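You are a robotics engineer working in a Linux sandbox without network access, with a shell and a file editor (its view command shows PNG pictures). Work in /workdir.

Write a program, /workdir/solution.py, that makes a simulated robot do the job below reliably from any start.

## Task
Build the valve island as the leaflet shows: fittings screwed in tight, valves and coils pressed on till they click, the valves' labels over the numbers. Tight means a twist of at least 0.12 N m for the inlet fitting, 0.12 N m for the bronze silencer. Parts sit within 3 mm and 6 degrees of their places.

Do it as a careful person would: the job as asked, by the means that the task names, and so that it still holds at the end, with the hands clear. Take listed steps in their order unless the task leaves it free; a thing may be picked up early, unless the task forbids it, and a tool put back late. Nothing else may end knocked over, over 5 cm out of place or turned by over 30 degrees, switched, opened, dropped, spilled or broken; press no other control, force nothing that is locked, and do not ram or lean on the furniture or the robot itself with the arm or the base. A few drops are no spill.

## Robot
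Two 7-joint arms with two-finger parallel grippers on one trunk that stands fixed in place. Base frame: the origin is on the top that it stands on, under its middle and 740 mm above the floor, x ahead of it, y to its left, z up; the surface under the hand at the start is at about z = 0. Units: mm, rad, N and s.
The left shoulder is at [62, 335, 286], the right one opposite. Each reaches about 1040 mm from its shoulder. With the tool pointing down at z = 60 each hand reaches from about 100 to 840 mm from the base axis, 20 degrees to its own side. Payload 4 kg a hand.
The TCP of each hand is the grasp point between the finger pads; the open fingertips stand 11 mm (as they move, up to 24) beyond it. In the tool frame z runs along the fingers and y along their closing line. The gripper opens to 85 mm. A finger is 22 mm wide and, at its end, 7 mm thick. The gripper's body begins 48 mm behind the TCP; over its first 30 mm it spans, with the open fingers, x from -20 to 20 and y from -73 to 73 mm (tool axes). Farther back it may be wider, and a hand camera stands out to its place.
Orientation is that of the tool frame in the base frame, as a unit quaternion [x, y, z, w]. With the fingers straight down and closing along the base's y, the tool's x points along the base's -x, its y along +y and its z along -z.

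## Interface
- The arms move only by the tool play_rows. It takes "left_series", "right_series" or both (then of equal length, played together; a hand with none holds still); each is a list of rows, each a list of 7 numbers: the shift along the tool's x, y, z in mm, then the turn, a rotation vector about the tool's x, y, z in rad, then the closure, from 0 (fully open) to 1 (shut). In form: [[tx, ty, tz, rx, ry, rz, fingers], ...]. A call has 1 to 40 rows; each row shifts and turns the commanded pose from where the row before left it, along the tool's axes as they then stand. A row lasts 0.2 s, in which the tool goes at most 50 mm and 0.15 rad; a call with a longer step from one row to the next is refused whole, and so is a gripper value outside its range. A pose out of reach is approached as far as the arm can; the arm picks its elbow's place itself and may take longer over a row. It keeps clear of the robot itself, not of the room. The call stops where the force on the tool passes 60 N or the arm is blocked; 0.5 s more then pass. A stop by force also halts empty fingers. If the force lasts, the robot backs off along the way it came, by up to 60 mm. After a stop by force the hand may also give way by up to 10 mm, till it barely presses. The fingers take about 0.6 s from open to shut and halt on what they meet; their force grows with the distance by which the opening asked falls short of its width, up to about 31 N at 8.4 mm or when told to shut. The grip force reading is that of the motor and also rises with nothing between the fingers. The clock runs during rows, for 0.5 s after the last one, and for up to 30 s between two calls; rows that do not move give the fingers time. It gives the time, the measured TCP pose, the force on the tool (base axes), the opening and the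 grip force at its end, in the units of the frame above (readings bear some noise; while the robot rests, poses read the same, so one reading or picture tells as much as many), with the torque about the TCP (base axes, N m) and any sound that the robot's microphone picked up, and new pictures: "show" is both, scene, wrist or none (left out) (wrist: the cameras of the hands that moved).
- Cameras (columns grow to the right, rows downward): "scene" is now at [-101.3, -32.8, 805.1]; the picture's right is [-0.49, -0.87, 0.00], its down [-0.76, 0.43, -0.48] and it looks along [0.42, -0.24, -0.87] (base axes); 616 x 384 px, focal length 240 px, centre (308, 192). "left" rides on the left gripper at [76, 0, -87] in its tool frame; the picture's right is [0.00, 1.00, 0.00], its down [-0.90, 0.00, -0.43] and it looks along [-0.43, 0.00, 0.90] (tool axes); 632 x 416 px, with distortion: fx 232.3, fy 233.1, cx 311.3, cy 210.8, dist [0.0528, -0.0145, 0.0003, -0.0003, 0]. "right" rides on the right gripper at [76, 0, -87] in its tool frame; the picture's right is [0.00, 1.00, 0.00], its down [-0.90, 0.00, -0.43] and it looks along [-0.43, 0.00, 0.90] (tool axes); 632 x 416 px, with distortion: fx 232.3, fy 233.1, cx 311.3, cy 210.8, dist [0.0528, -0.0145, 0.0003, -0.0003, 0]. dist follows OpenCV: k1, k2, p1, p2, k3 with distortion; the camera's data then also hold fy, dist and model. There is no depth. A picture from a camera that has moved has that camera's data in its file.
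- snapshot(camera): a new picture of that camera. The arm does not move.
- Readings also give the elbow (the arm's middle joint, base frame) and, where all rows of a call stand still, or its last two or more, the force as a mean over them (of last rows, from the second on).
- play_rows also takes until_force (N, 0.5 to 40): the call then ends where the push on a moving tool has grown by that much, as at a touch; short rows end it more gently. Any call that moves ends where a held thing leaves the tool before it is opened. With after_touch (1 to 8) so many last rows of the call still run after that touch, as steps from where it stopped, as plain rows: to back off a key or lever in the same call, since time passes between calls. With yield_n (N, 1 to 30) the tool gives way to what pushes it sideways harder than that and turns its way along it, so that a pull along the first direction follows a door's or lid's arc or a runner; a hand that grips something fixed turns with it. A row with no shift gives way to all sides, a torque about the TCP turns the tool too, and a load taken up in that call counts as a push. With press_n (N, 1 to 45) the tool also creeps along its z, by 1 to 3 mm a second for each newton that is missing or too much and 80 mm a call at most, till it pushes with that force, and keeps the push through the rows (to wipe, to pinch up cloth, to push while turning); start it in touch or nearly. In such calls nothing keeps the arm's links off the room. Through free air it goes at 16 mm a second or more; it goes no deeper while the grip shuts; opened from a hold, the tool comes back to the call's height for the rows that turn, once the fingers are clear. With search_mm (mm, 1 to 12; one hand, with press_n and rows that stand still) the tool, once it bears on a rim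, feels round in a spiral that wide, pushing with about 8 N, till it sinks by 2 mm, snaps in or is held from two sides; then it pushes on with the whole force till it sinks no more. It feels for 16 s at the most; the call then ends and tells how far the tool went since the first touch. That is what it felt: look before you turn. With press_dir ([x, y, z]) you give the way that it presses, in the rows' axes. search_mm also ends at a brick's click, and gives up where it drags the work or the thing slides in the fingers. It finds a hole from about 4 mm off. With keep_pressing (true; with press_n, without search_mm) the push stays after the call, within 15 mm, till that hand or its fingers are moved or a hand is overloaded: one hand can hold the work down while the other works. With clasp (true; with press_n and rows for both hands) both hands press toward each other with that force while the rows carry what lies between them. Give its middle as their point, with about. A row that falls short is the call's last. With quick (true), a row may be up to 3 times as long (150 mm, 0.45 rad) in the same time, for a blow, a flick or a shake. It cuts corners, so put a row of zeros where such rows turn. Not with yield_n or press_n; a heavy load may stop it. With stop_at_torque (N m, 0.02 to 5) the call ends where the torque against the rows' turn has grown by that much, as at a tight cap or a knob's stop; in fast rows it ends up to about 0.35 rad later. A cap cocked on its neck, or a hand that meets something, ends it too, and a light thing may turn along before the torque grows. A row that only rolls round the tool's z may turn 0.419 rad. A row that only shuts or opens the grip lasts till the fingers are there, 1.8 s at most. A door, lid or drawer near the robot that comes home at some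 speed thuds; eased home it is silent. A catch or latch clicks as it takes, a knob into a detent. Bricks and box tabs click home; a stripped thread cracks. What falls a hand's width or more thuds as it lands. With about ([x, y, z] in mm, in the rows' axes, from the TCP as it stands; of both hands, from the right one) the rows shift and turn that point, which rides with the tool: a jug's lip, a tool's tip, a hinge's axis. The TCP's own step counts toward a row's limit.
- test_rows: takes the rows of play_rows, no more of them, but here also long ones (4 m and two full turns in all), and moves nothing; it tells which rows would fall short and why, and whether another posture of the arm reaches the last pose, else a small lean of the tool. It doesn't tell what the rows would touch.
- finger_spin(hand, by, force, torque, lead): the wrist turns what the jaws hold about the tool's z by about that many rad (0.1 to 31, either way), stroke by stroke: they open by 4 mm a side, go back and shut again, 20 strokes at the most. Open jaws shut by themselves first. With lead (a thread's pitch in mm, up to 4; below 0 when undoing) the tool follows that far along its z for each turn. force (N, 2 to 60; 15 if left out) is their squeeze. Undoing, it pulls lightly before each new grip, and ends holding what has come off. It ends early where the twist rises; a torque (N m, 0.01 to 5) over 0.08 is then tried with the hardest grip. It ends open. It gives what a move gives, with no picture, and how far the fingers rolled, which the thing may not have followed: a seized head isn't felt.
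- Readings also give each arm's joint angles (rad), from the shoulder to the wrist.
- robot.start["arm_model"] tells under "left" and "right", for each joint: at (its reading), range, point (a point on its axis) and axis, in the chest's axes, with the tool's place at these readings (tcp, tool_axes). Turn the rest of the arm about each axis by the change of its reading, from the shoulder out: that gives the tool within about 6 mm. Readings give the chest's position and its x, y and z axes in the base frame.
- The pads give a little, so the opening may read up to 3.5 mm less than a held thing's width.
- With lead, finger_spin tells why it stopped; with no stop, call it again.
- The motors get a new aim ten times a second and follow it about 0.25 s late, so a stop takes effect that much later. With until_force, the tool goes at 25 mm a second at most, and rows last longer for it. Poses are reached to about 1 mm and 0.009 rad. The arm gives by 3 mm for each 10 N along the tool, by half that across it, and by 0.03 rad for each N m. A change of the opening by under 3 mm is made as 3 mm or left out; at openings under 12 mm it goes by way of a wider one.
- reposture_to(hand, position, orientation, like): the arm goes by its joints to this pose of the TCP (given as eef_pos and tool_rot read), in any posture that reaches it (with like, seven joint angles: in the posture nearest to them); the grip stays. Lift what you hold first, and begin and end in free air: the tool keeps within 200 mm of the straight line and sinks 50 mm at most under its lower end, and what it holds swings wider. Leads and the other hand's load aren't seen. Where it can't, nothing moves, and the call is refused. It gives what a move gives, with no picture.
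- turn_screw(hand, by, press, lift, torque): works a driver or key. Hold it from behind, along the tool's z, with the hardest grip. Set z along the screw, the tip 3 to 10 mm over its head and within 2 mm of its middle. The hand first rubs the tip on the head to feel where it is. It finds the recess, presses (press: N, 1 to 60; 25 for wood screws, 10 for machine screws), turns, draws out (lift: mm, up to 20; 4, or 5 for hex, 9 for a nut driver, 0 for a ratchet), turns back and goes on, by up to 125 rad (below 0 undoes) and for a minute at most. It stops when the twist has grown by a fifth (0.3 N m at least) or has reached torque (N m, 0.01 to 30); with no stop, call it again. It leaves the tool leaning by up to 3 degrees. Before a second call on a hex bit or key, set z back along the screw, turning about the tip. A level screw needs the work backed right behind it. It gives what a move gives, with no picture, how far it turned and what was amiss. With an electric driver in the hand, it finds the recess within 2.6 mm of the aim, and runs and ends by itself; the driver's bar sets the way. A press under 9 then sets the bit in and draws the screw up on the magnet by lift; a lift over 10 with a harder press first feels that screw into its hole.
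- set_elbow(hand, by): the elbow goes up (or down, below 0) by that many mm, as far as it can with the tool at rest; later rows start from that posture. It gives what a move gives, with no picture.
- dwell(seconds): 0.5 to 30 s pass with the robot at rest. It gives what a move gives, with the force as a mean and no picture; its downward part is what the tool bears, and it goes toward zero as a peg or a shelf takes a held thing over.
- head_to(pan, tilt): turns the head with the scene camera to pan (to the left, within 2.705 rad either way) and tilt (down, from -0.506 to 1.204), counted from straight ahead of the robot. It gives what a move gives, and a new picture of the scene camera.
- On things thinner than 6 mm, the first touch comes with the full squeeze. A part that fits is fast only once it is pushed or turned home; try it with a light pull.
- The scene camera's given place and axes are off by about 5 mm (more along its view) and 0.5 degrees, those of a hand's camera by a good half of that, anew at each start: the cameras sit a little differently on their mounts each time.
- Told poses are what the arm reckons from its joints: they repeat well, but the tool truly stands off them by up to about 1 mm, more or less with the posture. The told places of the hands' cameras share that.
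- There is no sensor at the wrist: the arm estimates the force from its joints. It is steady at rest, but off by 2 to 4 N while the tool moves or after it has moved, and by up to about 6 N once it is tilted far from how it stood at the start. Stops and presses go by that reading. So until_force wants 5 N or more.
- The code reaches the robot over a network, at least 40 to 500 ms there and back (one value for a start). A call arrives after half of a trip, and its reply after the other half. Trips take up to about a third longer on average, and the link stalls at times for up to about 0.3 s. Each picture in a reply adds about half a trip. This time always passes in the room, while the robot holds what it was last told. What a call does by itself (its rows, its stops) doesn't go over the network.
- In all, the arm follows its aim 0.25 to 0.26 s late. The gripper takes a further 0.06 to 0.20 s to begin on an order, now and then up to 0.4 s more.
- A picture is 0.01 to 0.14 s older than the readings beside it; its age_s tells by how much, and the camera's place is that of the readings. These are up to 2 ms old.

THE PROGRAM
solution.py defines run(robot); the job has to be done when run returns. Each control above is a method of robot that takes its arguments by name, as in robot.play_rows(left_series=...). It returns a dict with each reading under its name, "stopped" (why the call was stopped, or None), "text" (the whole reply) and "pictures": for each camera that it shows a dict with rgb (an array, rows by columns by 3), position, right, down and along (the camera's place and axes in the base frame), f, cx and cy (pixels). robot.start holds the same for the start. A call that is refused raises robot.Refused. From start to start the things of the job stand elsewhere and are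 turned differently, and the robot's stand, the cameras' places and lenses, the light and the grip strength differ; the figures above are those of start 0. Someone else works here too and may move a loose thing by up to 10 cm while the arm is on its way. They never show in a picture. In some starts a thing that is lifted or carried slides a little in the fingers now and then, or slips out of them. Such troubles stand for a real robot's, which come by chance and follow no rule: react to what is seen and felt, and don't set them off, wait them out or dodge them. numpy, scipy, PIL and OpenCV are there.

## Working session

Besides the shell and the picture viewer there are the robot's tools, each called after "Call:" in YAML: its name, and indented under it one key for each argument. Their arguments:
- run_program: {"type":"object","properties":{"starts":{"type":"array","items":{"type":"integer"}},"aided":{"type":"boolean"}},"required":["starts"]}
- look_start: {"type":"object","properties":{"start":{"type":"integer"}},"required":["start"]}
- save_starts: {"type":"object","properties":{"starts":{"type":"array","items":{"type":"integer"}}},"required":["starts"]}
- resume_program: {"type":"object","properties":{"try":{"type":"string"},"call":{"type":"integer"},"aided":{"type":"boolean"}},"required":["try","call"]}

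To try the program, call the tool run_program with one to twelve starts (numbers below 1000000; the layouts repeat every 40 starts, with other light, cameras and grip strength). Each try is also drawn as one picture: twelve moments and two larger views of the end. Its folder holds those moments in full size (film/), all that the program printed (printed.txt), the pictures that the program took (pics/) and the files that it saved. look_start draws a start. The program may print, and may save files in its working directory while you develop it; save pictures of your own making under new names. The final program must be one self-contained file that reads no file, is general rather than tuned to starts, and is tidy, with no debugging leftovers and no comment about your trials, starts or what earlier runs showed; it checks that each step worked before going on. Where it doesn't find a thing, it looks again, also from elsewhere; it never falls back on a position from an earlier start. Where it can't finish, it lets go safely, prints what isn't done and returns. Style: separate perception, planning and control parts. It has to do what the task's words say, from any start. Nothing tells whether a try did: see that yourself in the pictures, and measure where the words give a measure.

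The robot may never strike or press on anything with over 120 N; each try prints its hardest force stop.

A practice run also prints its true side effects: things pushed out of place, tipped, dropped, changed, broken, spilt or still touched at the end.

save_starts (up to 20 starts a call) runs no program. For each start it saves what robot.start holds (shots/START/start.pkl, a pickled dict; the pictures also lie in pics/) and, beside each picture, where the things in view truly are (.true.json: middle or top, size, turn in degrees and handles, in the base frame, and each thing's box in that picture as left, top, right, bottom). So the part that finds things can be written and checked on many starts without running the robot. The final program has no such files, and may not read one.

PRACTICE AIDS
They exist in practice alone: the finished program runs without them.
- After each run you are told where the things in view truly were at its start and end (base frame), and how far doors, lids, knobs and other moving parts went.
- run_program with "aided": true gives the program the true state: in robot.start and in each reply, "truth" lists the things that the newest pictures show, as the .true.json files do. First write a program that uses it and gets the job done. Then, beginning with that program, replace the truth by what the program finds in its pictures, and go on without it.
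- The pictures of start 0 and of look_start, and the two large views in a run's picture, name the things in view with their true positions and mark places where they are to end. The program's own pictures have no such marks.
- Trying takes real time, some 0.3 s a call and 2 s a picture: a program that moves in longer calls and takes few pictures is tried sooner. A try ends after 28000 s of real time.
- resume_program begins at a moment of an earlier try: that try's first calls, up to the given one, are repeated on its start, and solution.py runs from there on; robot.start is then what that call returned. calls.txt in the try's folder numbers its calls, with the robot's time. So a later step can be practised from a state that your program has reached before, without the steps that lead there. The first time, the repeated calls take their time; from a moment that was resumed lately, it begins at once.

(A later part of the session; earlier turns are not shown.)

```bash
        reply = self.call("finger_spin", hand=hand, by=angle, force=25, torque=torque, lead=lead)
        self.aims[hand], self.closures[hand] = self.tool(hand), 1 - self.width(hand) / FULL_OPENING
        return reply

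    def picture(self, camera):
        return self.call("snapshot", camera=camera)["pictures"][camera]


E
python3 - <<'E'
s=open('/workdir/dev/p2_things.py').read()
s=s.replace('''    def links(self, joints):''','''    def allows(self, joints, slack):
        return ((joints > self.limits[:, 0] + slack) & (joints < self.limits[:, 1] - slack)).all(-1)

    def hanging(self, towards, reach, height, roll):
        """The posture with the tool pointing down at that bearing, reach and height from the foot."""
        tool = aim(-Z, Y, self.foot + reach * heading(towards) + height * Z)
        return np.r_[self.backward(tool[None], 0, 1)[0, :6], roll]

    def parked(self, joints):
        """The posture in which the arm waits, out at its own side."""
        return self.hanging(np.sign(self.foot[1]) * 100 * DEG, 330, 360, np.clip(joints[6], -2.5, 2.5))

    def vias(self, start, goal):
        """High postures by way of which the arm may get from one posture to another."""
        ends = [bearing(tool[:3, 3] - self.foot) for tool in self.forward([start, goal])[0]]
        return [self.hanging(ends[0] + share * (ends[1] - ends[0]), reach, height, (start[6] + goal[6]) / 2)
                for share in (0.15, 0.5, 0.85) for reach, height in ((200, 360), (360, 360), (330, 180))]

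    def links(self, joints):''')
open('/workdir/dev/p2_things.py','w').write(s)
E
cat > dev/p7_job.py <<'E'
# ======================================================================================
# The job
# ======================================================================================

PRESS_FORCE = {"valve": 32, "coil": 25}
ENTRY = {"valve": PIN_HEIGHT, "coil": STEM_TOP - VALVE_TOP, "fitting": THREAD}
TORQUE, PITCH = 0.22, 1.5


class Job:
    """Looks, plans and moves in turn until every seat has its part."""

    def __init__(self, robot):
        self.rig = Rig(robot)
        self.cameras = {hand: HandCamera() for hand in HANDS}
        body = [(MAST, np.eye(4))] + [(COLUMN, shift(*arm.foot)) for arm in self.rig.arms.values()]
        self.bench, self.busy = Bench(body), None
        for hand in HANDS:
            self.cameras[hand].learn(robot.start["pictures"][hand], self.rig.width(hand))

    # --- Getting about ----------------------------------------------------------------

    def planner(self):
        return Planner(self.rig.arms, self.bench, {hand: self.rig.joints(hand) for hand in HANDS}, self.busy)

    def park(self, hand):
        trip = self.planner().parking(hand)
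        if not trip:
            raise Setback(f"no way to park the {hand} arm")
        self.rig.travel(trip)

    def travel(self, trip, opening=None):
        if not trip:
            raise Setback("no way found")
        if self.busy not in (None, trip.hand):
            self.park(self.busy)
        self.busy = trip.hand
        self.rig.travel(trip)
        if opening:
            self.rig.grip(trip.hand, opening)

    # --- Looking ----------------------------------------------------------------------

    def arm_outlines(self):
        return [link for hand, arm in self.rig.arms.items() for link in arm.outline(self.rig.joints(hand))]

    def scene_view(self, picture):
        view = View(picture, told_camera(picture), self.arm_outlines())
        self.bench.carve(view)
        return view

    def hand_view(self, hand):
        """A new picture from a hand, and that hand's pose as it was taken."""
        picture, camera = self.rig.picture(hand), self.cameras[hand]
        camera.learn(picture, self.rig.width(hand))
        tool = told_camera(picture) @ inverse(HAND_CAMERA)
        tool[:3, 3] = self.rig.tool(hand)[:3, 3]
        blockers = [(hand_outline(round(self.rig.width(hand))), tool)] + self.bench.robot_body
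        view = View(picture, tool @ camera.place, blockers + self.bench.things(), camera.mat)
        camera.mat = view.mat
        return view, tool

    def look(self, target, distance, **wishes):
        trip = self.planner().look(target, distance, **wishes)
        self.travel(trip, FULL_OPENING)
        return self.hand_view(trip.hand)[0]

    def find_manifold(self):
        """Clears the head's view, finds the manifold roughly from there and exactly from a hand."""
        self.scene_view(self.rig.robot.start["pictures"]["scene"])
        for hand in HANDS:
            self.park(hand)
        self.busy = "right"
        pan, tilt = self.rig.state["head pan, tilt"]
        for pan in (pan, 0.0, 0.6, -0.6):
            view = self.scene_view(self.rig.call("head_to", pan=pan, tilt=tilt)["pictures"]["scene"])
            rough, score = find_block(view, MANIFOLD, (300, 0), 550)
            seen_from = []
            while score > 0.4 and len(seen_from) < 3:
                self.bench.manifold = rough
                view = self.look(carry(rough, DECK * Z), 250, shun=seen_from)
                seen_from.append(unit(view.eye - carry(rough, DECK * Z)))
                self.bench.manifold, support = fit_block(view, MANIFOLD, find_block(view, MANIFOLD, rough[:3, 3], 30)[0])
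                if support > 0.45:
                    self.bench.absorb(view)
                    return
        raise Setback("the manifold was not found")

    def search(self):
        """Looks over the bench, from high up and then from nearer, until no part is missing."""
        bench = self.bench
        for distance, wanted in ((300, 1.65), (200, 1.1)):
            for _ in range(24):
                unseen = np.float32(bench.searched_area() & (bench.sharpness > wanted))
                if not (bench.missing() or bench.rack is None and distance > 200) or unseen.sum() < 12:
                    break
                nearness = np.exp(-np.linalg.norm(CELLS - bench.manifold[:3, 3], axis=-1) / 250)
                worth = cv2.GaussianBlur(unseen, (0, 0), 0.025 * distance) * unseen * nearness
                target = CELLS[np.unravel_index(worth.argmax(), MAP_SIZE)]
                try:
                    bench.absorb(self.look(target + 10 * Z, distance))
                except Setback as setback:
                    print("Could not look:", setback)
                around = np.linalg.norm(CELLS - target, axis=-1) < 50
                bench.sharpness[around] = np.minimum(bench.sharpness[around], wanted)

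    def read_label(self, part):
        """Looks at one end of a valve, or failing that at the other."""
        planner = self.planner()
        trips = [planner.look(carry(part.pose, (41 * end, 0, 17)), 170, facing=end * part.pose[:3, 0])
                 for end in (-1, 1)]
        trip = min(filter(None, trips), default=None,
                   key=lambda trip: planner.effort(trip.hand, trip.route.postures[-1]))
        part.setbacks["label"] += 1
        self.travel(trip, FULL_OPENING)
        self.bench.absorb(self.hand_view(trip.hand)[0])

    # --- Handling ---------------------------------------------------------------------

    def take(self, part, transfer):
        """Picks a part up after a last look; returns the grasp as it came out."""
        hand, grasp, rig = transfer.hand, transfer.grasp, self.rig
        planned = grasp_frame(part.kind, part.pose) @ grasp.tool
        self.travel(self.planner().trip(hand, planned @ shift(z=-HOVER), transfer.pick_postures[1],
                                        hand_points(round(max(rig.width(hand), grasp.opening)), 25)), grasp.opening)
        if part not in self.bench.absorb(self.hand_view(hand)[0]):
            if part in self.bench.parts:
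                self.bench.forget(part)
            raise Setback(f"the {part.kind.name} is not where it was")
        frame = grasp_frame(part.kind, part.pose)
        tool = frame @ grasp.tool
        if (distance(tool, planned) > 15 or angle_between(tool, planned) > 0.3
                or not self.planner().admits(part, hand, grasp, frame, transfer.pick_postures)):
            raise Setback(f"the {part.kind.name} wants another grasp")
        part.scale = np.inf
        rig.glide(hand, tool @ shift(z=-32))
        rig.glide(hand, tool, 5, until_force=9)
        rig.grip(hand, 0)
        if abs(rig.width(hand) - grasp.width) > 3.5:
            raise Setback(f"the fingers did not shut on the {part.kind.name}")
        part.hand = hand
        rig.glide(hand, raised(tool, HOVER), 20)
        return grasp

    def deliver(self, part, grasp, seat):
        """Carries the held part to its next place and puts it there."""
        hand, rig, kind = part.hand, self.rig, part.kind
        for _ in range(4):
            planner = self.planner()
            transfer = planner.delivery(part, grasp, planner.stages(part, seat))
            if not transfer:
                break
            self.travel(planner.trip(hand, raised(transfer.place @ grasp.tool, HOVER), transfer.put_postures[2],
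                                     load_points(kind, grasp), part))
            if abs(rig.width(hand) - grasp.width) > 3.5:
                raise Setback(f"the {kind.name} slipped out")
            part.pose = rig.tool(hand) @ inverse(grasp.tool)
            view, tool = self.hand_view(hand)
            part.pose = locate_in_hand(view, kind, tool, inverse(grasp.tool)).pose
            turned = part.read_label(view)
            grasp = grasp._replace(tool=inverse(part.pose) @ tool)
            self.bench.absorb(view)
            place = self.exact_place(view, transfer)
            if not turned and self.is_clear(part, grasp, place, transfer):
                return self.put(part, grasp, place, seat if transfer.stage.name == "seat" else None)
        raise Setback(f"no place found for the {kind.name}")

    def exact_place(self, view, transfer):
        bench = self.bench
        if transfer.stage.name == "seat":
            return locate_seat(view, bench, MANIFOLD) @ inverse(bench.manifold) @ transfer.place
        if in_rack(transfer.place):
            return locate_seat(view, bench, RACK) @ inverse(bench.rack) @ transfer.place
        return transfer.place

    def is_clear(self, part, grasp, place, transfer):
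        planner, seated = self.planner(), transfer.stage.name == "seat"
        points = carry(place, part_points(part.kind))
        crowded = any((other.kind.shape.depth(carry(inverse(other.pose), points)) < 3).any()
                      for other in self.bench.loose())
        askew = seated and part.kind.family == "fitting" and -(place @ grasp.tool)[2, 2] < np.cos(5 * DEG)
        return not (crowded or askew) and planner.admits(part, part.hand, grasp, place, transfer.put_postures, seated)

    def put(self, part, grasp, place, seat):
        """Lowers the held part to a place, fastens it if that is its seat, lets go and looks."""
        hand, rig, kind = part.hand, self.rig, part.kind
        tool = place @ grasp.tool
        entry = ENTRY[kind.family] if seat or in_rack(place) else 0.0
        rig.glide(hand, raised(tool, HOVER - 12))
        rig.glide(hand, raised(tool, entry + 14), 15)
        rig.sounds.clear()
        if seat and kind.family == "fitting":
            fast = self.screw_in(hand, tool)
        elif seat:
            fast = self.press_on(hand, tool, kind)
        else:
            fast = False
            rig.slide(hand, raised(tool, -0.8), 3, until_force=6)
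            if entry and rig.tool(hand)[2, 3] > tool[2, 3] + 3:
                rig.press(hand, 9, 4)
        self.let_go(part, grasp, place)
        view = self.hand_view(hand)[0]
        seen = Sighting(view, kind, place)
        if fast and seen.paint > 0.4:
            part.seat, part.pose = seat, self.bench.manifold @ seat.place
            print(f"The {seat.name} is fitted.")
        if part not in self.bench.absorb(view) and not part.seat:
            raise Setback(f"the {kind.name} does not sit as it was put")

    def press_on(self, hand, tool, kind):
        """Presses the held part home; returns whether it clicked."""
        rig = self.rig
        rig.slide(hand, raised(tool, ENTRY[kind.family] + 2), 5, until_force=7)
        rig.press(hand, PRESS_FORCE[kind.family], 4)
        if not rig.sounds and rig.tool(hand)[2, 3] < tool[2, 3] + ENTRY[kind.family] - 2:
            rig.press(hand, 42, 2)
        if not rig.sounds:
            rig.glide(hand, raised(rig.aims[hand], 45), 15)
            raise Setback(f"the {kind.name} did not click")
        return True

    def screw_in(self, hand, tool):
        """Sets the held fitting into its port and turns it; returns whether it is tight."""
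        rig = self.rig
        rig.slide(hand, raised(tool, THREAD + 2), 5, until_force=7)
        rig.press(hand, 10, 4)
        for _ in range(4):
            reply = rig.spin(hand, 31, TORQUE, PITCH)
            if reply["stopped"]:
                return True
        return False

    def let_go(self, part, grasp, place):
        hand, rig = part.hand, self.rig
        rig.grip(hand, release_opening(grasp))
        part.hand, part.pose, part.scale = None, place, np.inf
        rig.glide(hand, rig.aims[hand] @ shift(z=-HOVER), 22)

    # --- The steps --------------------------------------------------------------------

    def advance(self, seat):
        """Brings one part a step nearer to the seat."""
        if self.bench.missing():
            self.search()
        planner, busy = self.planner(), self.rig.tool(self.busy)
        parts = sorted(self.bench.loose(seat.kind), key=lambda part: (
            rest_of(part.pose) != "upright", part.setbacks.total(), distance(part.pose, busy)))
        for part in parts:
            if part.label < 0.9 and part.setbacks["label"] < 2:
                return self.read_label(part)
            transfer = planner.transfer(part, part.pose, planner.stages(part, seat))
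            if transfer:
                part.setbacks[transfer.hand, id(transfer.grasp)] += 1
                return self.deliver(part, self.take(part, transfer), seat)
        raise Setback(f"no {seat.kind.name} can be brought to its seat")

    def recover(self):
        """After a setback: empties the hand and raises it."""
        rig, hand = self.rig, self.busy
        for part in [part for part in self.bench.parts if part.hand]:
            part.hand, part.pose = None, rig.tool(hand)
            self.bench.forget(part)
        rig.grip(hand, max(rig.width(hand) + 12, 30) if rig.closures[hand] == 1 else rig.width(hand))
        rig.slide(hand, raised(rig.aims[hand], 60), 20)

    def build(self):
        self.find_manifold()
        for step in STEPS:
            setbacks = 0
            for _ in range(12 * len(step)):
                seats = self.bench.open_seats(step)
                if not seats or setbacks > 8:
                    break
                try:
                    self.advance(seats[0])
                except Setback as setback:
                    print("Setback:", setback)
                    setbacks += 1
                    self.recover()
            if self.bench.open_seats(step):
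                return


def in_rack(place):
    return rest_of(place) == "upright" and 1 < place[2, 3] < RACK_TOP


def run(robot):
    job = Job(robot)
    try:
        job.build()
        job.park(job.busy)
    except Setback as setback:
        print("Gave up:", setback)
    undone = [seat.name for step in STEPS for seat in job.bench.open_seats(step)]
    print("Not done: " + ", ".join(undone) if undone else "The valve island is built.")
E
cat > dev/z_debug.py <<'E'


# ---- development only ----
import pickle, time, functools
np.set_printoptions(precision=1,suppress=True,linewidth=200)
_LOG=open('log.txt','w',buffering=1); _N=[0]; _JOB=[None]; _print=print
def log(*a): _print(*a,file=_LOG)
def print(*a): _print(*a); log('>>',*a)
def _pp(T): return '%s z%s x%.0f'%(T[:3,3],np.round(T[:3,2],2).tolist(),bearing(T[:3,0])/DEG)
_call=Rig.call
def call(self,control,**k):
    r=_call(self,control,**k); _N[0]+=1
    h=k.get('hand') or k.get('camera') or ('left' if 'left_series' in k else 'right')
    ex={a:b for a,b in r.items() if not a.startswith(('right joints','left joints','left_','right_','chest','head','time','text','stopped','pictures','truth','hardest','stops so'))}
    opt={a:b for a,b in k.items() if a in('until_force','press_n','search_mm','by','torque')}
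    if control!='snapshot' and h in HANDS: log(' ',_N[0],'%.0f'%r['time'],control[:4],h[0],np.array(r[h+'_eef_pos']),'w',r[h+'_width'],'F',r[h+'_contact_force'],*([opt] if opt else []),*([r['stopped'][:130]] if r['stopped'] else []),*([ex] if ex else []))
    return r
Rig.call=call
_hv=Job.hand_view
def hand_view(self,hand):
    v,tool=_hv(self,hand); st=self.rig.state; pic=dict(st['pictures'][hand]); pic['rgb']=cv2.imencode('.png',np.ascontiguousarray(pic['rgb'][...,:3]))[1]
    b=self.bench
    pickle.dump(dict(pic=pic,hand=hand,tool=tool,camera=v.camera,mat=v.known_mat,width=self.rig.width(hand),joints={h:self.rig.joints(h) for h in HANDS},truth=st.get('truth'),manifold=b.manifold,rack=b.rack,ceiling=b.ceiling.astype(np.uint16),bare=b.bare,sharp=b.sharpness.astype(np.float16),
        parts=[(p.kind.name,p.pose,p.seat and p.seat.name,p.hand,p.label,p.scale) for p in b.parts]),open('v%04d.pkl'%_N[0],'wb'))
    log(' ',_N[0],'view',hand[0],v.eye,'cpu %.0f'%time.process_time())
    return v,tool
Job.hand_view=hand_view
def _wrap(cls,name,before=None,after=None):
    f=getattr(cls,name)
    def g(*a,**k):
        if before: before(*a,**k)
        r=f(*a,**k)
        if after: after(r,*a,**k)
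        return r
    setattr(cls,name,g)
_wrap(Job,'take',lambda j,p,t: log('TAKE',p.kind.name,_pp(p.pose),t.hand,'tool',_pp(grasp_frame(p.kind,p.pose)@t.grasp.tool),'->',t.stage.name,t.place[:3,3],'label',p.label,'cpu %.0f'%time.process_time()))
_wrap(Job,'put',lambda j,p,g,pl,s: log('PUT',p.kind.name,_pp(pl),'tool',_pp(pl@g.tool),s and s.name))
_wrap(Bench,'discover',after=lambda r,b,v,d: (r or d) and log('    found',[(p.kind.name,rest_of(p.pose)[0],p.middle[:2].round().tolist()) for p in r],'doubted',[(p.kind.name,p.middle[:2].round().tolist()) for p in d]))
_wrap(Bench,'forget',lambda b,p: log('    forget',p.kind.name,p.middle))
_wrap(Job,'exact_place',after=lambda r,j,v,t: log('    place off',r[:3,3]-t.place[:3,3]))
_lih=locate_in_hand
def locate_in_hand(view,kind,tool,held):
    s=_lih(view,kind,tool,held); D=inverse(tool)@s.pose@inverse(held)
    log('    in hand',carry(D,(0,0,12))-(0,0,12),rotation_between(np.eye(4),D)/DEG,'paint %.2f edge %.2f share %.2f'%(s.paint,s.edge,s.share)); return s
_wrap(Job,'__init__',after=lambda r,j,robot: _JOB.__setitem__(0,j))
_run=run
def run(robot):
    try: _run(robot)
    finally: log('END cpu %.0f'%time.process_time())
E
cat > build.sh <<'E'
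#!/bin/sh
# ./build.sh [debug]
cd /workdir
cat dev/p[0-9]*.py > solution.py
[ "$1" = debug ] && cat dev/z_debug.py >> solution.py
python3 -m py_compile solution.py
E
chmod +x build.sh; ./build.sh debug; wc -l solution.py
```

```text
1796 solution.py
```

```bash
cd /workdir; ls; cat build.sh; wc -l dev/*.py
```

```text
__pycache__
build.sh
dev
pics
runs
shots
solution.py
start0
tmp
#!/bin/sh
# ./build.sh [debug]
cd /workdir
cat dev/p[0-9]*.py > solution.py
[ "$1" = debug ] && cat dev/z_debug.py >> solution.py
python3 -m py_compile solution.py
    31 dev/e1.py
    39 dev/e2.py
    24 dev/e3.py
     9 dev/e4.py
    23 dev/e5.py
   105 dev/p0_basics.py
   127 dev/p1_shapes.py
   235 dev/p2_things.py
   314 dev/p3_view.py
   206 dev/p4_bench.py
   354 dev/p5_plan.py
   110 dev/p6_control.py
   296 dev/p7_job.py
    44 dev/x0.py
    67 dev/x1.py
    49 dev/z_debug.py
  2033 total
```

```bash
cd /workdir; cat dev/p0_basics.py dev/p1_shapes.py dev/p2_things.py
```

```text
"""Builds the valve island: fittings screwed in, valves and coils pressed on.

The parts of this file, in order: geometry, shapes, perception, planning, control, the job.
Units are mm, rad and N. A pose is a 4 x 4 matrix that maps a thing's frame into the base frame.
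"""
from collections import Counter, namedtuple
from functools import cached_property, lru_cache
from itertools import islice, product

import cv2
import numpy as np
from scipy.spatial.transform import Rotation

# ======================================================================================
# Geometry
# ======================================================================================

X, Y, Z = np.eye(3)
DEG = np.pi / 180


def unit(v):
    v = np.asarray(v, float)
    return v / np.maximum(np.linalg.norm(v, axis=-1, keepdims=True), 1e-12)


def pose(axes=None, origin=(0, 0, 0)):
    T = np.eye(4)
    if axes is not None:
        T[:3, :3] = axes
    T[:3, 3] = origin
    return T


def shift(x=0.0, y=0.0, z=0.0):
    return pose(None, (x, y, z))


def turn(axis, angle):
    return pose(cv2.Rodrigues(np.asarray(axis, float) * angle)[0])


def twist(motion):
    """The pose for a shift (first three numbers) and a rotation vector (last three)."""
    motion = np.asarray(motion, float)
    return pose(cv2.Rodrigues(motion[3:].copy())[0], motion[:3])


def inverse(T):
    return pose(T[:3, :3].T, -T[:3, :3].T @ T[:3, 3])


def carry(T, points):
    return np.asarray(points, float) @ T[:3, :3].T + T[:3, 3]


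def aim(z, x, origin=(0, 0, 0)):
    """The pose with this z axis whose x axis is nearest to x."""
    z = unit(z)
    x = unit(np.asarray(x, float) - z * np.dot(x, z))
    return pose(np.column_stack([x, np.cross(z, x), z]), origin)


def heading(angle):
    return np.array([np.cos(angle), np.sin(angle), 0.0])


def bearing(v):
    return float(np.arctan2(v[1], v[0]))


def rotation_between(A, B):
    """The rotation vector, in A's axes, that turns pose A into pose B."""
    return Rotation.from_matrix(A[:3, :3].T @ B[:3, :3]).as_rotvec()


def angle_between(A, B):
    return float(np.linalg.norm(rotation_between(A, B)))


def distance(A, B):
    return float(np.linalg.norm(A[:3, 3] - B[:3, 3]))


def blend(A, B, share):
    """The pose that share of the way from A to B."""
    T = A @ turn(rotation_between(A, B), share)
    T[:3, 3] = A[:3, 3] + share * (B[:3, 3] - A[:3, 3])
    return T


def raised(T, height):
    return shift(z=height) @ T


def ground(centre, reach, spacing, z=0.0):
    """A square grid of points on a level."""
    steps = np.arange(-reach, reach + spacing / 2, spacing)
    return np.stack(np.meshgrid(centre[0] + steps, centre[1] + steps, z, indexing="ij"), -1)[:, :, 0]


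def wrap(angle):
    return (angle + np.pi) % (2 * np.pi) - np.pi


# ======================================================================================
# Shapes: what the things look like and how much room they take
# ======================================================================================

class Solid:
    """A convex piece between two level rings of corners, each in anticlockwise order."""

    def __init__(self, low, high, paint, smooth=False, top_paint=None, lines="all"):
        """lines tells which of its edges pictures are searched for: all, outline, top or none."""
        self.low, self.high = np.asarray(low, float), np.asarray(high, float)
        self.paint, self.top_paint, self.smooth, self.lines = paint, top_paint, smooth, lines
        self.sides = unit(np.cross(np.roll(self.low, -1, 0) - self.low, self.high - self.low))
        self.normals = np.vstack([self.sides, -Z, Z])
        self.offsets = np.r_[(self.sides * self.low).sum(1), -self.low[0, 2], self.high[0, 2]]

    def edges(self):
        """Each edge's two ends, the normals of its two faces, and whether it is a crease."""
        for k, side in enumerate(self.sides):
            following, crease = (k + 1) % len(self.sides), self.lines != "outline"
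            if self.lines != "none":
                yield self.high[k], self.high[following], side, Z, crease
            if self.lines in ("all", "outline"):
                yield self.low[k], self.low[following], side, -Z, crease
                yield self.low[k], self.high[k], side, self.sides[k - 1], crease and not self.smooth

    def skin(self, spacing):
        """Points spread evenly over the faces, each with its normal and its paint."""
        height = self.high[0, 2] - self.low[0, 2]
        lengths = np.linalg.norm(np.roll(self.low, -1, 0) - self.low, axis=1)
        marks = np.r_[0, np.cumsum(lengths)]
        for way, share in product(marks[-1] * middles(marks[-1], spacing), middles(height, spacing)):
            k = np.searchsorted(marks, way) - 1
            ring = self.low + share * (self.high - self.low)
            step = (ring[(k + 1) % len(ring)] - ring[k]) * (way - marks[k]) / lengths[k]
            yield ring[k] + step, self.sides[k], self.paint
        top_paint = self.paint if self.top_paint is None else self.top_paint
        for ring, normal, paint in ((self.low, -Z, self.paint), (self.high, Z, top_paint)):
            start, size = ring.min(0), np.ptp(ring, axis=0)
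            for a, b in product(middles(size[0], spacing), middles(size[1], spacing)):
                point = start + size * (a, b, 0)
                if (self.normals @ point - self.offsets).max() < 1e-6:
                    yield point, normal, paint


def middles(length, spacing):
    """The middles, as shares of a length, of its equal pieces of about that spacing."""
    count = max(1, int(length / spacing + 0.537))
    return (np.arange(count) + 0.5) / count


def circle(radius, z, at=(0, 0), corners=20):
    angles = np.arange(corners) * 2 * np.pi / corners
    return np.column_stack([at[0] + radius * np.cos(angles), at[1] + radius * np.sin(angles),
                            np.full(corners, z)])


def box(xs, ys, zs, paint=None, **style):
    rings = [[(xs[0], ys[0], z), (xs[1], ys[0], z), (xs[1], ys[1], z), (xs[0], ys[1], z)] for z in zs]
    return Solid(*rings, paint, **style)


def centred_box(length, width, zs, paint=None, **style):
    return box((-length / 2, length / 2), (-width / 2, width / 2), zs, paint, **style)


def rod(radii, zs, paint=None, at=(0, 0), **style):
    radii = np.broadcast_to(radii, 2)
    return Solid(circle(radii[0], zs[0], at), circle(radii[1], zs[1], at), paint, True, **style)


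def hexagon(flats, zs, paint):
    return Solid(*(circle(flats / np.sqrt(3), z, corners=6) for z in zs), paint)


class Shape:
    """Solids in one frame, with rings drawn on their top faces and spots of other paint."""

    def __init__(self, solids, rings=(), spots=(), spacing=2.5, grain=4.0):
        self.solids = solids
        self.normals = np.vstack([solid.normals for solid in solids])
        self.offsets = np.concatenate([solid.offsets for solid in solids])
        self.starts = np.cumsum([0] + [len(solid.offsets) for solid in solids[:-1]])
        self.corners = np.vstack([ring for solid in solids for ring in (solid.low, solid.high)])
        self.middle = (self.corners.min(0) + self.corners.max(0)) / 2
        self.radius = np.linalg.norm(self.corners - self.middle, axis=1).max()
        edges = [edge for solid in solids for edge in solid.edges()]
        edges += [(a, b, Z, Z, True) for ring in rings for a, b in zip(ring, np.roll(ring, -1, 0))]
        marks = [(a + share * (b - a), unit(b - a), first, second, crease)
                 for a, b, first, second, crease in edges
                 for share in middles(np.linalg.norm(b - a), spacing)]
        if marks:
            self.edge, self.tangent, self.first, self.second, self.crease = map(np.array, zip(*marks))
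        marks = [mark for solid in solids if solid.paint for mark in solid.skin(grain) if mark[2]]
        if marks:
            outer = self.depth(np.array([point + 0.3 * normal for point, normal, _ in marks])) > 0
            marks = [mark for mark, keep in zip(marks, outer) if keep] + list(spots)
            self.skin, self.facing, self.paint = map(np.array, zip(*marks))

    def depth(self, points):
        """About how far each point is outside the shape; below zero inside it."""
        heights = points @ self.normals.T - self.offsets
        return np.maximum.reduceat(heights, self.starts, axis=-1).min(-1)

    def hides(self, points, eye, margin=-0.15):
        """Whether the shape, grown by the margin, is in the way from the eye to each point."""
        room = self.offsets + margin - self.normals @ eye
        rate = (points - eye) @ self.normals.T
        share = room / np.where(np.abs(rate) < 1e-9, 1e-9, rate)
        enter = np.maximum.reduceat(np.where(rate < -1e-9, share, 0), self.starts, axis=1)
        leave = np.minimum.reduceat(np.where(rate < -1e-9, 1, share), self.starts, axis=1)
        return (enter < np.minimum(leave, 1)).any(1)

    def edges_seen(self, eye):
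        """The indices of the edge points that show from this eye."""
        sight = eye - self.edge
        first, second = (sight * self.first).sum(1) > 0, (sight * self.second).sum(1) > 0
        index = np.flatnonzero((first ^ second) | (self.crease & first))
        return index[~self.hides(self.edge[index], eye)]

    def skin_seen(self, eye):
        """The indices of the surface points that show from this eye, and how squarely."""
        square = (unit(eye - self.skin) * self.facing).sum(1)
        index = np.flatnonzero(square > 0.15)
        index = index[~self.hides(self.skin[index], eye)]
        return index, square[index]


# --- The work -------------------------------------------------------------------------
# The manifold's frame: origin on the bench under its middle, x away from the numbers,
# y towards the inlet. A part's frame: origin under its foot, z up as it is fitted; a
# valve's label is at its -x end.

DECK = 30.0
PIN_X, PIN_HEIGHT = (-20.0, 8.0), 6.5
STATION_Y = [38.0 * (2.5 - k) for k in range(6)]
INLET_PORT, EXHAUST_PORTS = (0.0, 143.0), [(25.0, -143.0), (-25.0, -143.0)]
RACK_TOP, RACK_HOLES = 12.0, [(0.0, y) for y in (-55.0, 0.0, 55.0)]
VALVE_TOP, STEM_TOP, STEM_X = 26.0, 47.0, 26.0
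COIL_HEIGHT = 22.0
THREAD = 8.0

# The leaflet: the valves from station 1 to 6, each with its number of stems.
VALVE_ROW = [("red", 2), ("white", 1), ("blue", 2), ("yellow", 1), ("green", 1), ("orange", 2)]

MANIFOLD = Shape(
    [centred_box(90, 326, (0, DECK), "pale", lines="top"), centred_box(96, 356, (0, 6), lines="none")]
    + [rod((4.0, 3.3), (DECK, DECK + PIN_HEIGHT - 0.3), None, at, lines="outline")
       for at in product(PIN_X, STATION_Y)],
    rings=[circle(6.7, DECK - 0.9, at) for at in [INLET_PORT] + EXHAUST_PORTS], spacing=4, grain=12)
RACK = Shape(
    [centred_box(36, 156, (0, RACK_TOP), "dark", lines="top"), centred_box(40, 176, (0, 3), lines="none")],
    rings=[circle(6.8, RACK_TOP, at) for at in RACK_HOLES], spacing=3, grain=8)


class Kind:
    """A sort of part. rests lists its poses on the bench, one for each way it can lie there."""

    def __init__(self, name, family, shape, rests, paints, stems=()):
        self.name, self.family, self.shape = name, family, shape
        self.rests, self.paints, self.stems = rests, paints, stems


def rest_of(T):
    return "upright" if T[2, 2] > 0.7 else "inverted" if T[2, 2] < -0.7 else "lying"


def valve_kind(colour, count):
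    paint, stems = "pale" if colour == "white" else colour, (STEM_X, -STEM_X)[:count]
    solids = [centred_box(82, 20, (0, 8), "pale"), centred_box(82, 20, (8, VALVE_TOP), paint)]
    solids += [rod(4.2, (VALVE_TOP, STEM_TOP - 1), "pale", (x, 0), lines="outline") for x in stems]
    lying = [shift(z=10) @ turn(X, side * 90 * DEG) @ shift(z=-17) for side in (1, -1)[:3 - count]]
    return Kind(colour + " valve", "valve", Shape(solids), [np.eye(4)] + lying, (paint,), stems)


def fitting_kind(name, head, droop, paints):
    solids = [rod(6, (0, THREAD), "bronze", lines="outline"), hexagon(20, (THREAD, 20), paints[0])] + head
    lying = shift(z=11.5) @ turn(Y, 90 * DEG + droop) @ shift(z=-20)
    on_head = shift(z=head[-1].high[0, 2]) @ turn(X, np.pi)
    return Kind(name, "fitting", Shape(solids, spacing=2, grain=3.5), [np.eye(4), lying, on_head], paints)


def coil_kind():
    ring = [(point, Z, "pale") for point in circle(7.4, COIL_HEIGHT, corners=12)]
    bore = [(point, Z, "dark") for point in circle(2.5, COIL_HEIGHT, corners=5)]
    body = rod(10.7, (0, COIL_HEIGHT), "dark", top_paint="", lines="outline")
    shape = Shape([body], [circle(9.45, COIL_HEIGHT), circle(5.45, COIL_HEIGHT)], ring + bore, 2, 5)
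    lying = shift(z=10.7) @ turn(Y, 90 * DEG) @ shift(z=-COIL_HEIGHT / 2)
    on_head = shift(z=COIL_HEIGHT) @ turn(X, np.pi)
    return Kind("coil", "coil", shape, [np.eye(4), lying, on_head], ("dark", "pale"))


VALVES = [valve_kind(colour, count) for colour, count in VALVE_ROW]
INLET = fitting_kind("inlet fitting", [rod(9.5, (20, 32), "pale"), rod(9.7, (32, 36), "blue")],
                     0.0, ("pale", "blue"))
SILENCER = fitting_kind("silencer", [rod((8.7, 7.7), (20, 43.5), "bronze")], 7 * DEG, ("bronze",))
COIL = coil_kind()

Seat = namedtuple("Seat", "name kind place")
"""Where a part belongs, in the manifold's frame."""

# The leaflet's steps, in their order.
STEPS = [
    [Seat("inlet fitting", INLET, shift(*INLET_PORT, DECK - THREAD))],
    [Seat(f"silencer {k + 1}", SILENCER, shift(*port, DECK - THREAD)) for k, port in enumerate(EXHAUST_PORTS)],
    [Seat(f"{kind.name} at station {k + 1}", kind, shift(0, STATION_Y[k], DECK)) for k, kind in enumerate(VALVES)],
    [Seat(f"{'rear' if x > 0 else 'front'} coil at station {k + 1}", COIL, shift(x, STATION_Y[k], DECK + VALVE_TOP))
     for k, kind in enumerate(VALVES) for x in kind.stems],
]
NEEDED = Counter(seat.kind for step in STEPS for seat in step)


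# --- The robot ------------------------------------------------------------------------

HANDS = ("left", "right")
FULL_OPENING = 85.0
HAND_CAMERA = aim((-0.430, 0, 0.903), Y, (76.35, 0, -86.8))
PALM = [box((-20, 20), (-45, 45), (-95, -47)), rod(41, (-170, -88)),
        box((-57, -30), (-20, 20), (-118, -73))]
CAMERA_BODY = [box((67, 104), (-14, 14), (-112, -73)), box((35, 91), (-47, 47), (-162, -132))]
MAST = Shape([box((-110, 40), (-28, 28), (0, 900)), rod(62, (0, 14))], spacing=1000)
COLUMN = Shape([rod(52, (0, 335))], spacing=1000)


def finger_reach(width):
    """How far the fingertips stand beyond the TCP at this opening."""
    return np.sqrt(57.5 ** 2 - (width / 2 - 5.5) ** 2) - 33.0


def fingers(width, pieces):
    """Boxes for both fingers; a piece is its half width, its span outward and its span up."""
    tip = finger_reach(width)
    return [box((-half, half), sorted(side * (width / 2 + np.array(out))), (tip - up[1], tip - up[0]))
            for side in (1, -1) for half, out, up in pieces]


@lru_cache(maxsize=None)
def hand_solids(width):
    pieces = [(11, (0, 7), (0, 37.5)), (7, (7, 13), (7, 26)), (14, (4, 22), (26, 44))]
    links = [box((-19, 19), sorted((side * max(width / 2 - 14, 3), side * min(width / 2 + 43, 73))),
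                 (-92, finger_reach(width) - 41)) for side in (1, -1)]
    return fingers(width, pieces) + links + PALM


@lru_cache(maxsize=None)
def hand_outline(width):
    """The hand as it blocks its own camera."""
    return Shape(hand_solids(width), spacing=1000)


def pads(width):
    """The finger pads as the hand's camera sees them."""
    solids = []
    for pad in fingers(width, [(10.8, (0.1, 6.8), (4.0, 38.0))]):
        tip = pad.high * (0.7, 1, 1) + (0, 0, 3.0)
        solids += [pad, Solid(pad.high, tip, None, lines="outline")]
    return Shape(solids, spacing=2)


def ball_angles(turns, sign):
    """The angles about z, y and z that make up these rotations; the middle one has that sign."""
    return np.column_stack([np.arctan2(sign * turns[:, 1, 2], sign * turns[:, 0, 2]),
                            sign * np.arccos(np.clip(turns[:, 2, 2], -1, 1)),
                            np.arctan2(sign * turns[:, 2, 1], -sign * turns[:, 2, 0])])


class Arm:
    """The kinematics of one arm, for many postures at once."""

    LINKS = ((0, 1, 52), (1, 3, 52), (3, 5, 48), (5, 6, 44))

    def __init__(self, model, chest):
        self.at = np.array(model["at"])
        self.limits = np.array(model["range"])
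        self.points = carry(chest, model["point"])
        self.axes = unit(np.array(model["axis"]) @ chest[:3, :3].T)
        x, _, z = model["tool_axes"]
        self.tool = chest @ aim(z, x, model["tcp"])
        self.foot = self.points[0] * (1, 1, 0)
        (tool,), (points,), (axes,) = self.forward(np.zeros(7))
        self.signs = np.sign(axes.sum(1))
        self.shoulder = self.foot + Z * points[1, 2]
        self.lengths = np.diff([points[1, 2], points[3, 2], points[5, 2], tool[2, 3]])
        self.mounting = tool[:3, :3]

    def forward(self, joints):
        """The tool poses, and the points and directions of the joints' axes."""
        joints = np.atleast_2d(joints)
        R, t = np.broadcast_to(np.eye(3), (len(joints), 3, 3)), np.zeros((len(joints), 3))
        points, axes = [], []
        for point, axis, angle in zip(self.points, self.axes, (joints - self.at).T[:, :, None, None]):
            points.append(R @ point + t)
            axes.append(R @ axis)
            K = np.cross(np.eye(3), axis)
            R = R @ (np.eye(3) + np.sin(angle) * K + (1 - np.cos(angle)) * (K @ K))
            t = points[-1] - R @ point
        T = np.tile(np.eye(4), (len(joints), 1, 1))
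        T[:, :3, :3], T[:, :3, 3] = R, t
        return T @ self.tool, np.stack(points, 1), np.stack(axes, 1)

    def backward(self, tools, swivel, wrist):
        """The joint angles for tool poses, not numbers where those are too far or too near.

        swivel is the elbow's angle from its highest place, wrist the sign of the wrist's bend.
        """
        upper, fore, hand = self.lengths
        span = tools[:, :3, 3] - hand * tools[:, :3, 2] - self.shoulder
        far, along = np.linalg.norm(span, axis=1, keepdims=True), unit(span)
        cosine = (upper ** 2 + far ** 2 - fore ** 2) / (2 * upper * far)
        cosine = np.where(np.abs(cosine) < 1, cosine, np.nan)
        up, swivel = unit(Z - along * along[:, 2:]), np.reshape(swivel, (-1, 1))
        out = up * np.cos(swivel) + np.cross(along, up) * np.sin(swivel)
        first = along * cosine + out * np.sqrt(1 - cosine ** 2)
        second, hinge = (span - upper * first) / fore, np.cross(out, along)
        above, below = (np.stack([np.cross(hinge, link), hinge, link], -1) for link in (first, second))
        rest = below.transpose(0, 2, 1) @ tools[:, :3, :3] @ self.mounting.T
        return self.signs * np.column_stack([
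            ball_angles(above, np.where(above[:, 2, 0] < 0, 1, -1)),
            np.arccos(np.clip((first * second).sum(1), -1, 1)), ball_angles(rest, wrist)])

    def swivel(self, joints):
        """The elbow's angle from its highest place."""
        points = self.forward(joints)[1][0]
        along, elbow = unit(points[5] - points[1]), points[3] - points[1]
        up = unit(Z - along * along[2])
        return np.arctan2(elbow @ np.cross(along, up), elbow @ up)

    def allows(self, joints, slack):
        return ((joints > self.limits[:, 0] + slack) & (joints < self.limits[:, 1] - slack)).all(-1)

    def hanging(self, towards, reach, height, roll):
        """The posture with the tool pointing down at that bearing, reach and height from the foot."""
        tool = aim(-Z, Y, self.foot + reach * heading(towards) + height * Z)
        return np.r_[self.backward(tool[None], 0, 1)[0, :6], roll]

    def parked(self, joints):
        """The posture in which the arm waits, out at its own side."""
        return self.hanging(np.sign(self.foot[1]) * 100 * DEG, 330, 360, np.clip(joints[6], -2.5, 2.5))

    def vias(self, start, goal):
        """High postures by way of which the arm may get from one posture to another."""
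        ends = [bearing(tool[:3, 3] - self.foot) for tool in self.forward([start, goal])[0]]
        return [self.hanging(ends[0] + share * (ends[1] - ends[0]), reach, height, (start[6] + goal[6]) / 2)
                for share in (0.15, 0.5, 0.85) for reach, height in ((200, 360), (360, 360), (330, 180))]

    def links(self, joints):
        """The two ends and the radius of each of the arm's links."""
        points = self.forward(joints)[1]
        points[:, 0] = self.foot
        return [(points[:, a], points[:, b], radius) for a, b, radius in self.LINKS]

    def outline(self, joints):
        """The links as shapes with their poses."""
        return [(link_shape(round(np.linalg.norm(b - a), -1), radius), aim(b[0] - a[0], (0.6, 0.7, 0.01), a[0]))
                for a, b, radius in self.links(joints)]


@lru_cache(maxsize=None)
def link_shape(length, radius):
    ends = [circle(radius + 16, z, corners=8) for z in (-radius, length + radius)]
    return Shape([Solid(*ends, None, lines="none")])
```

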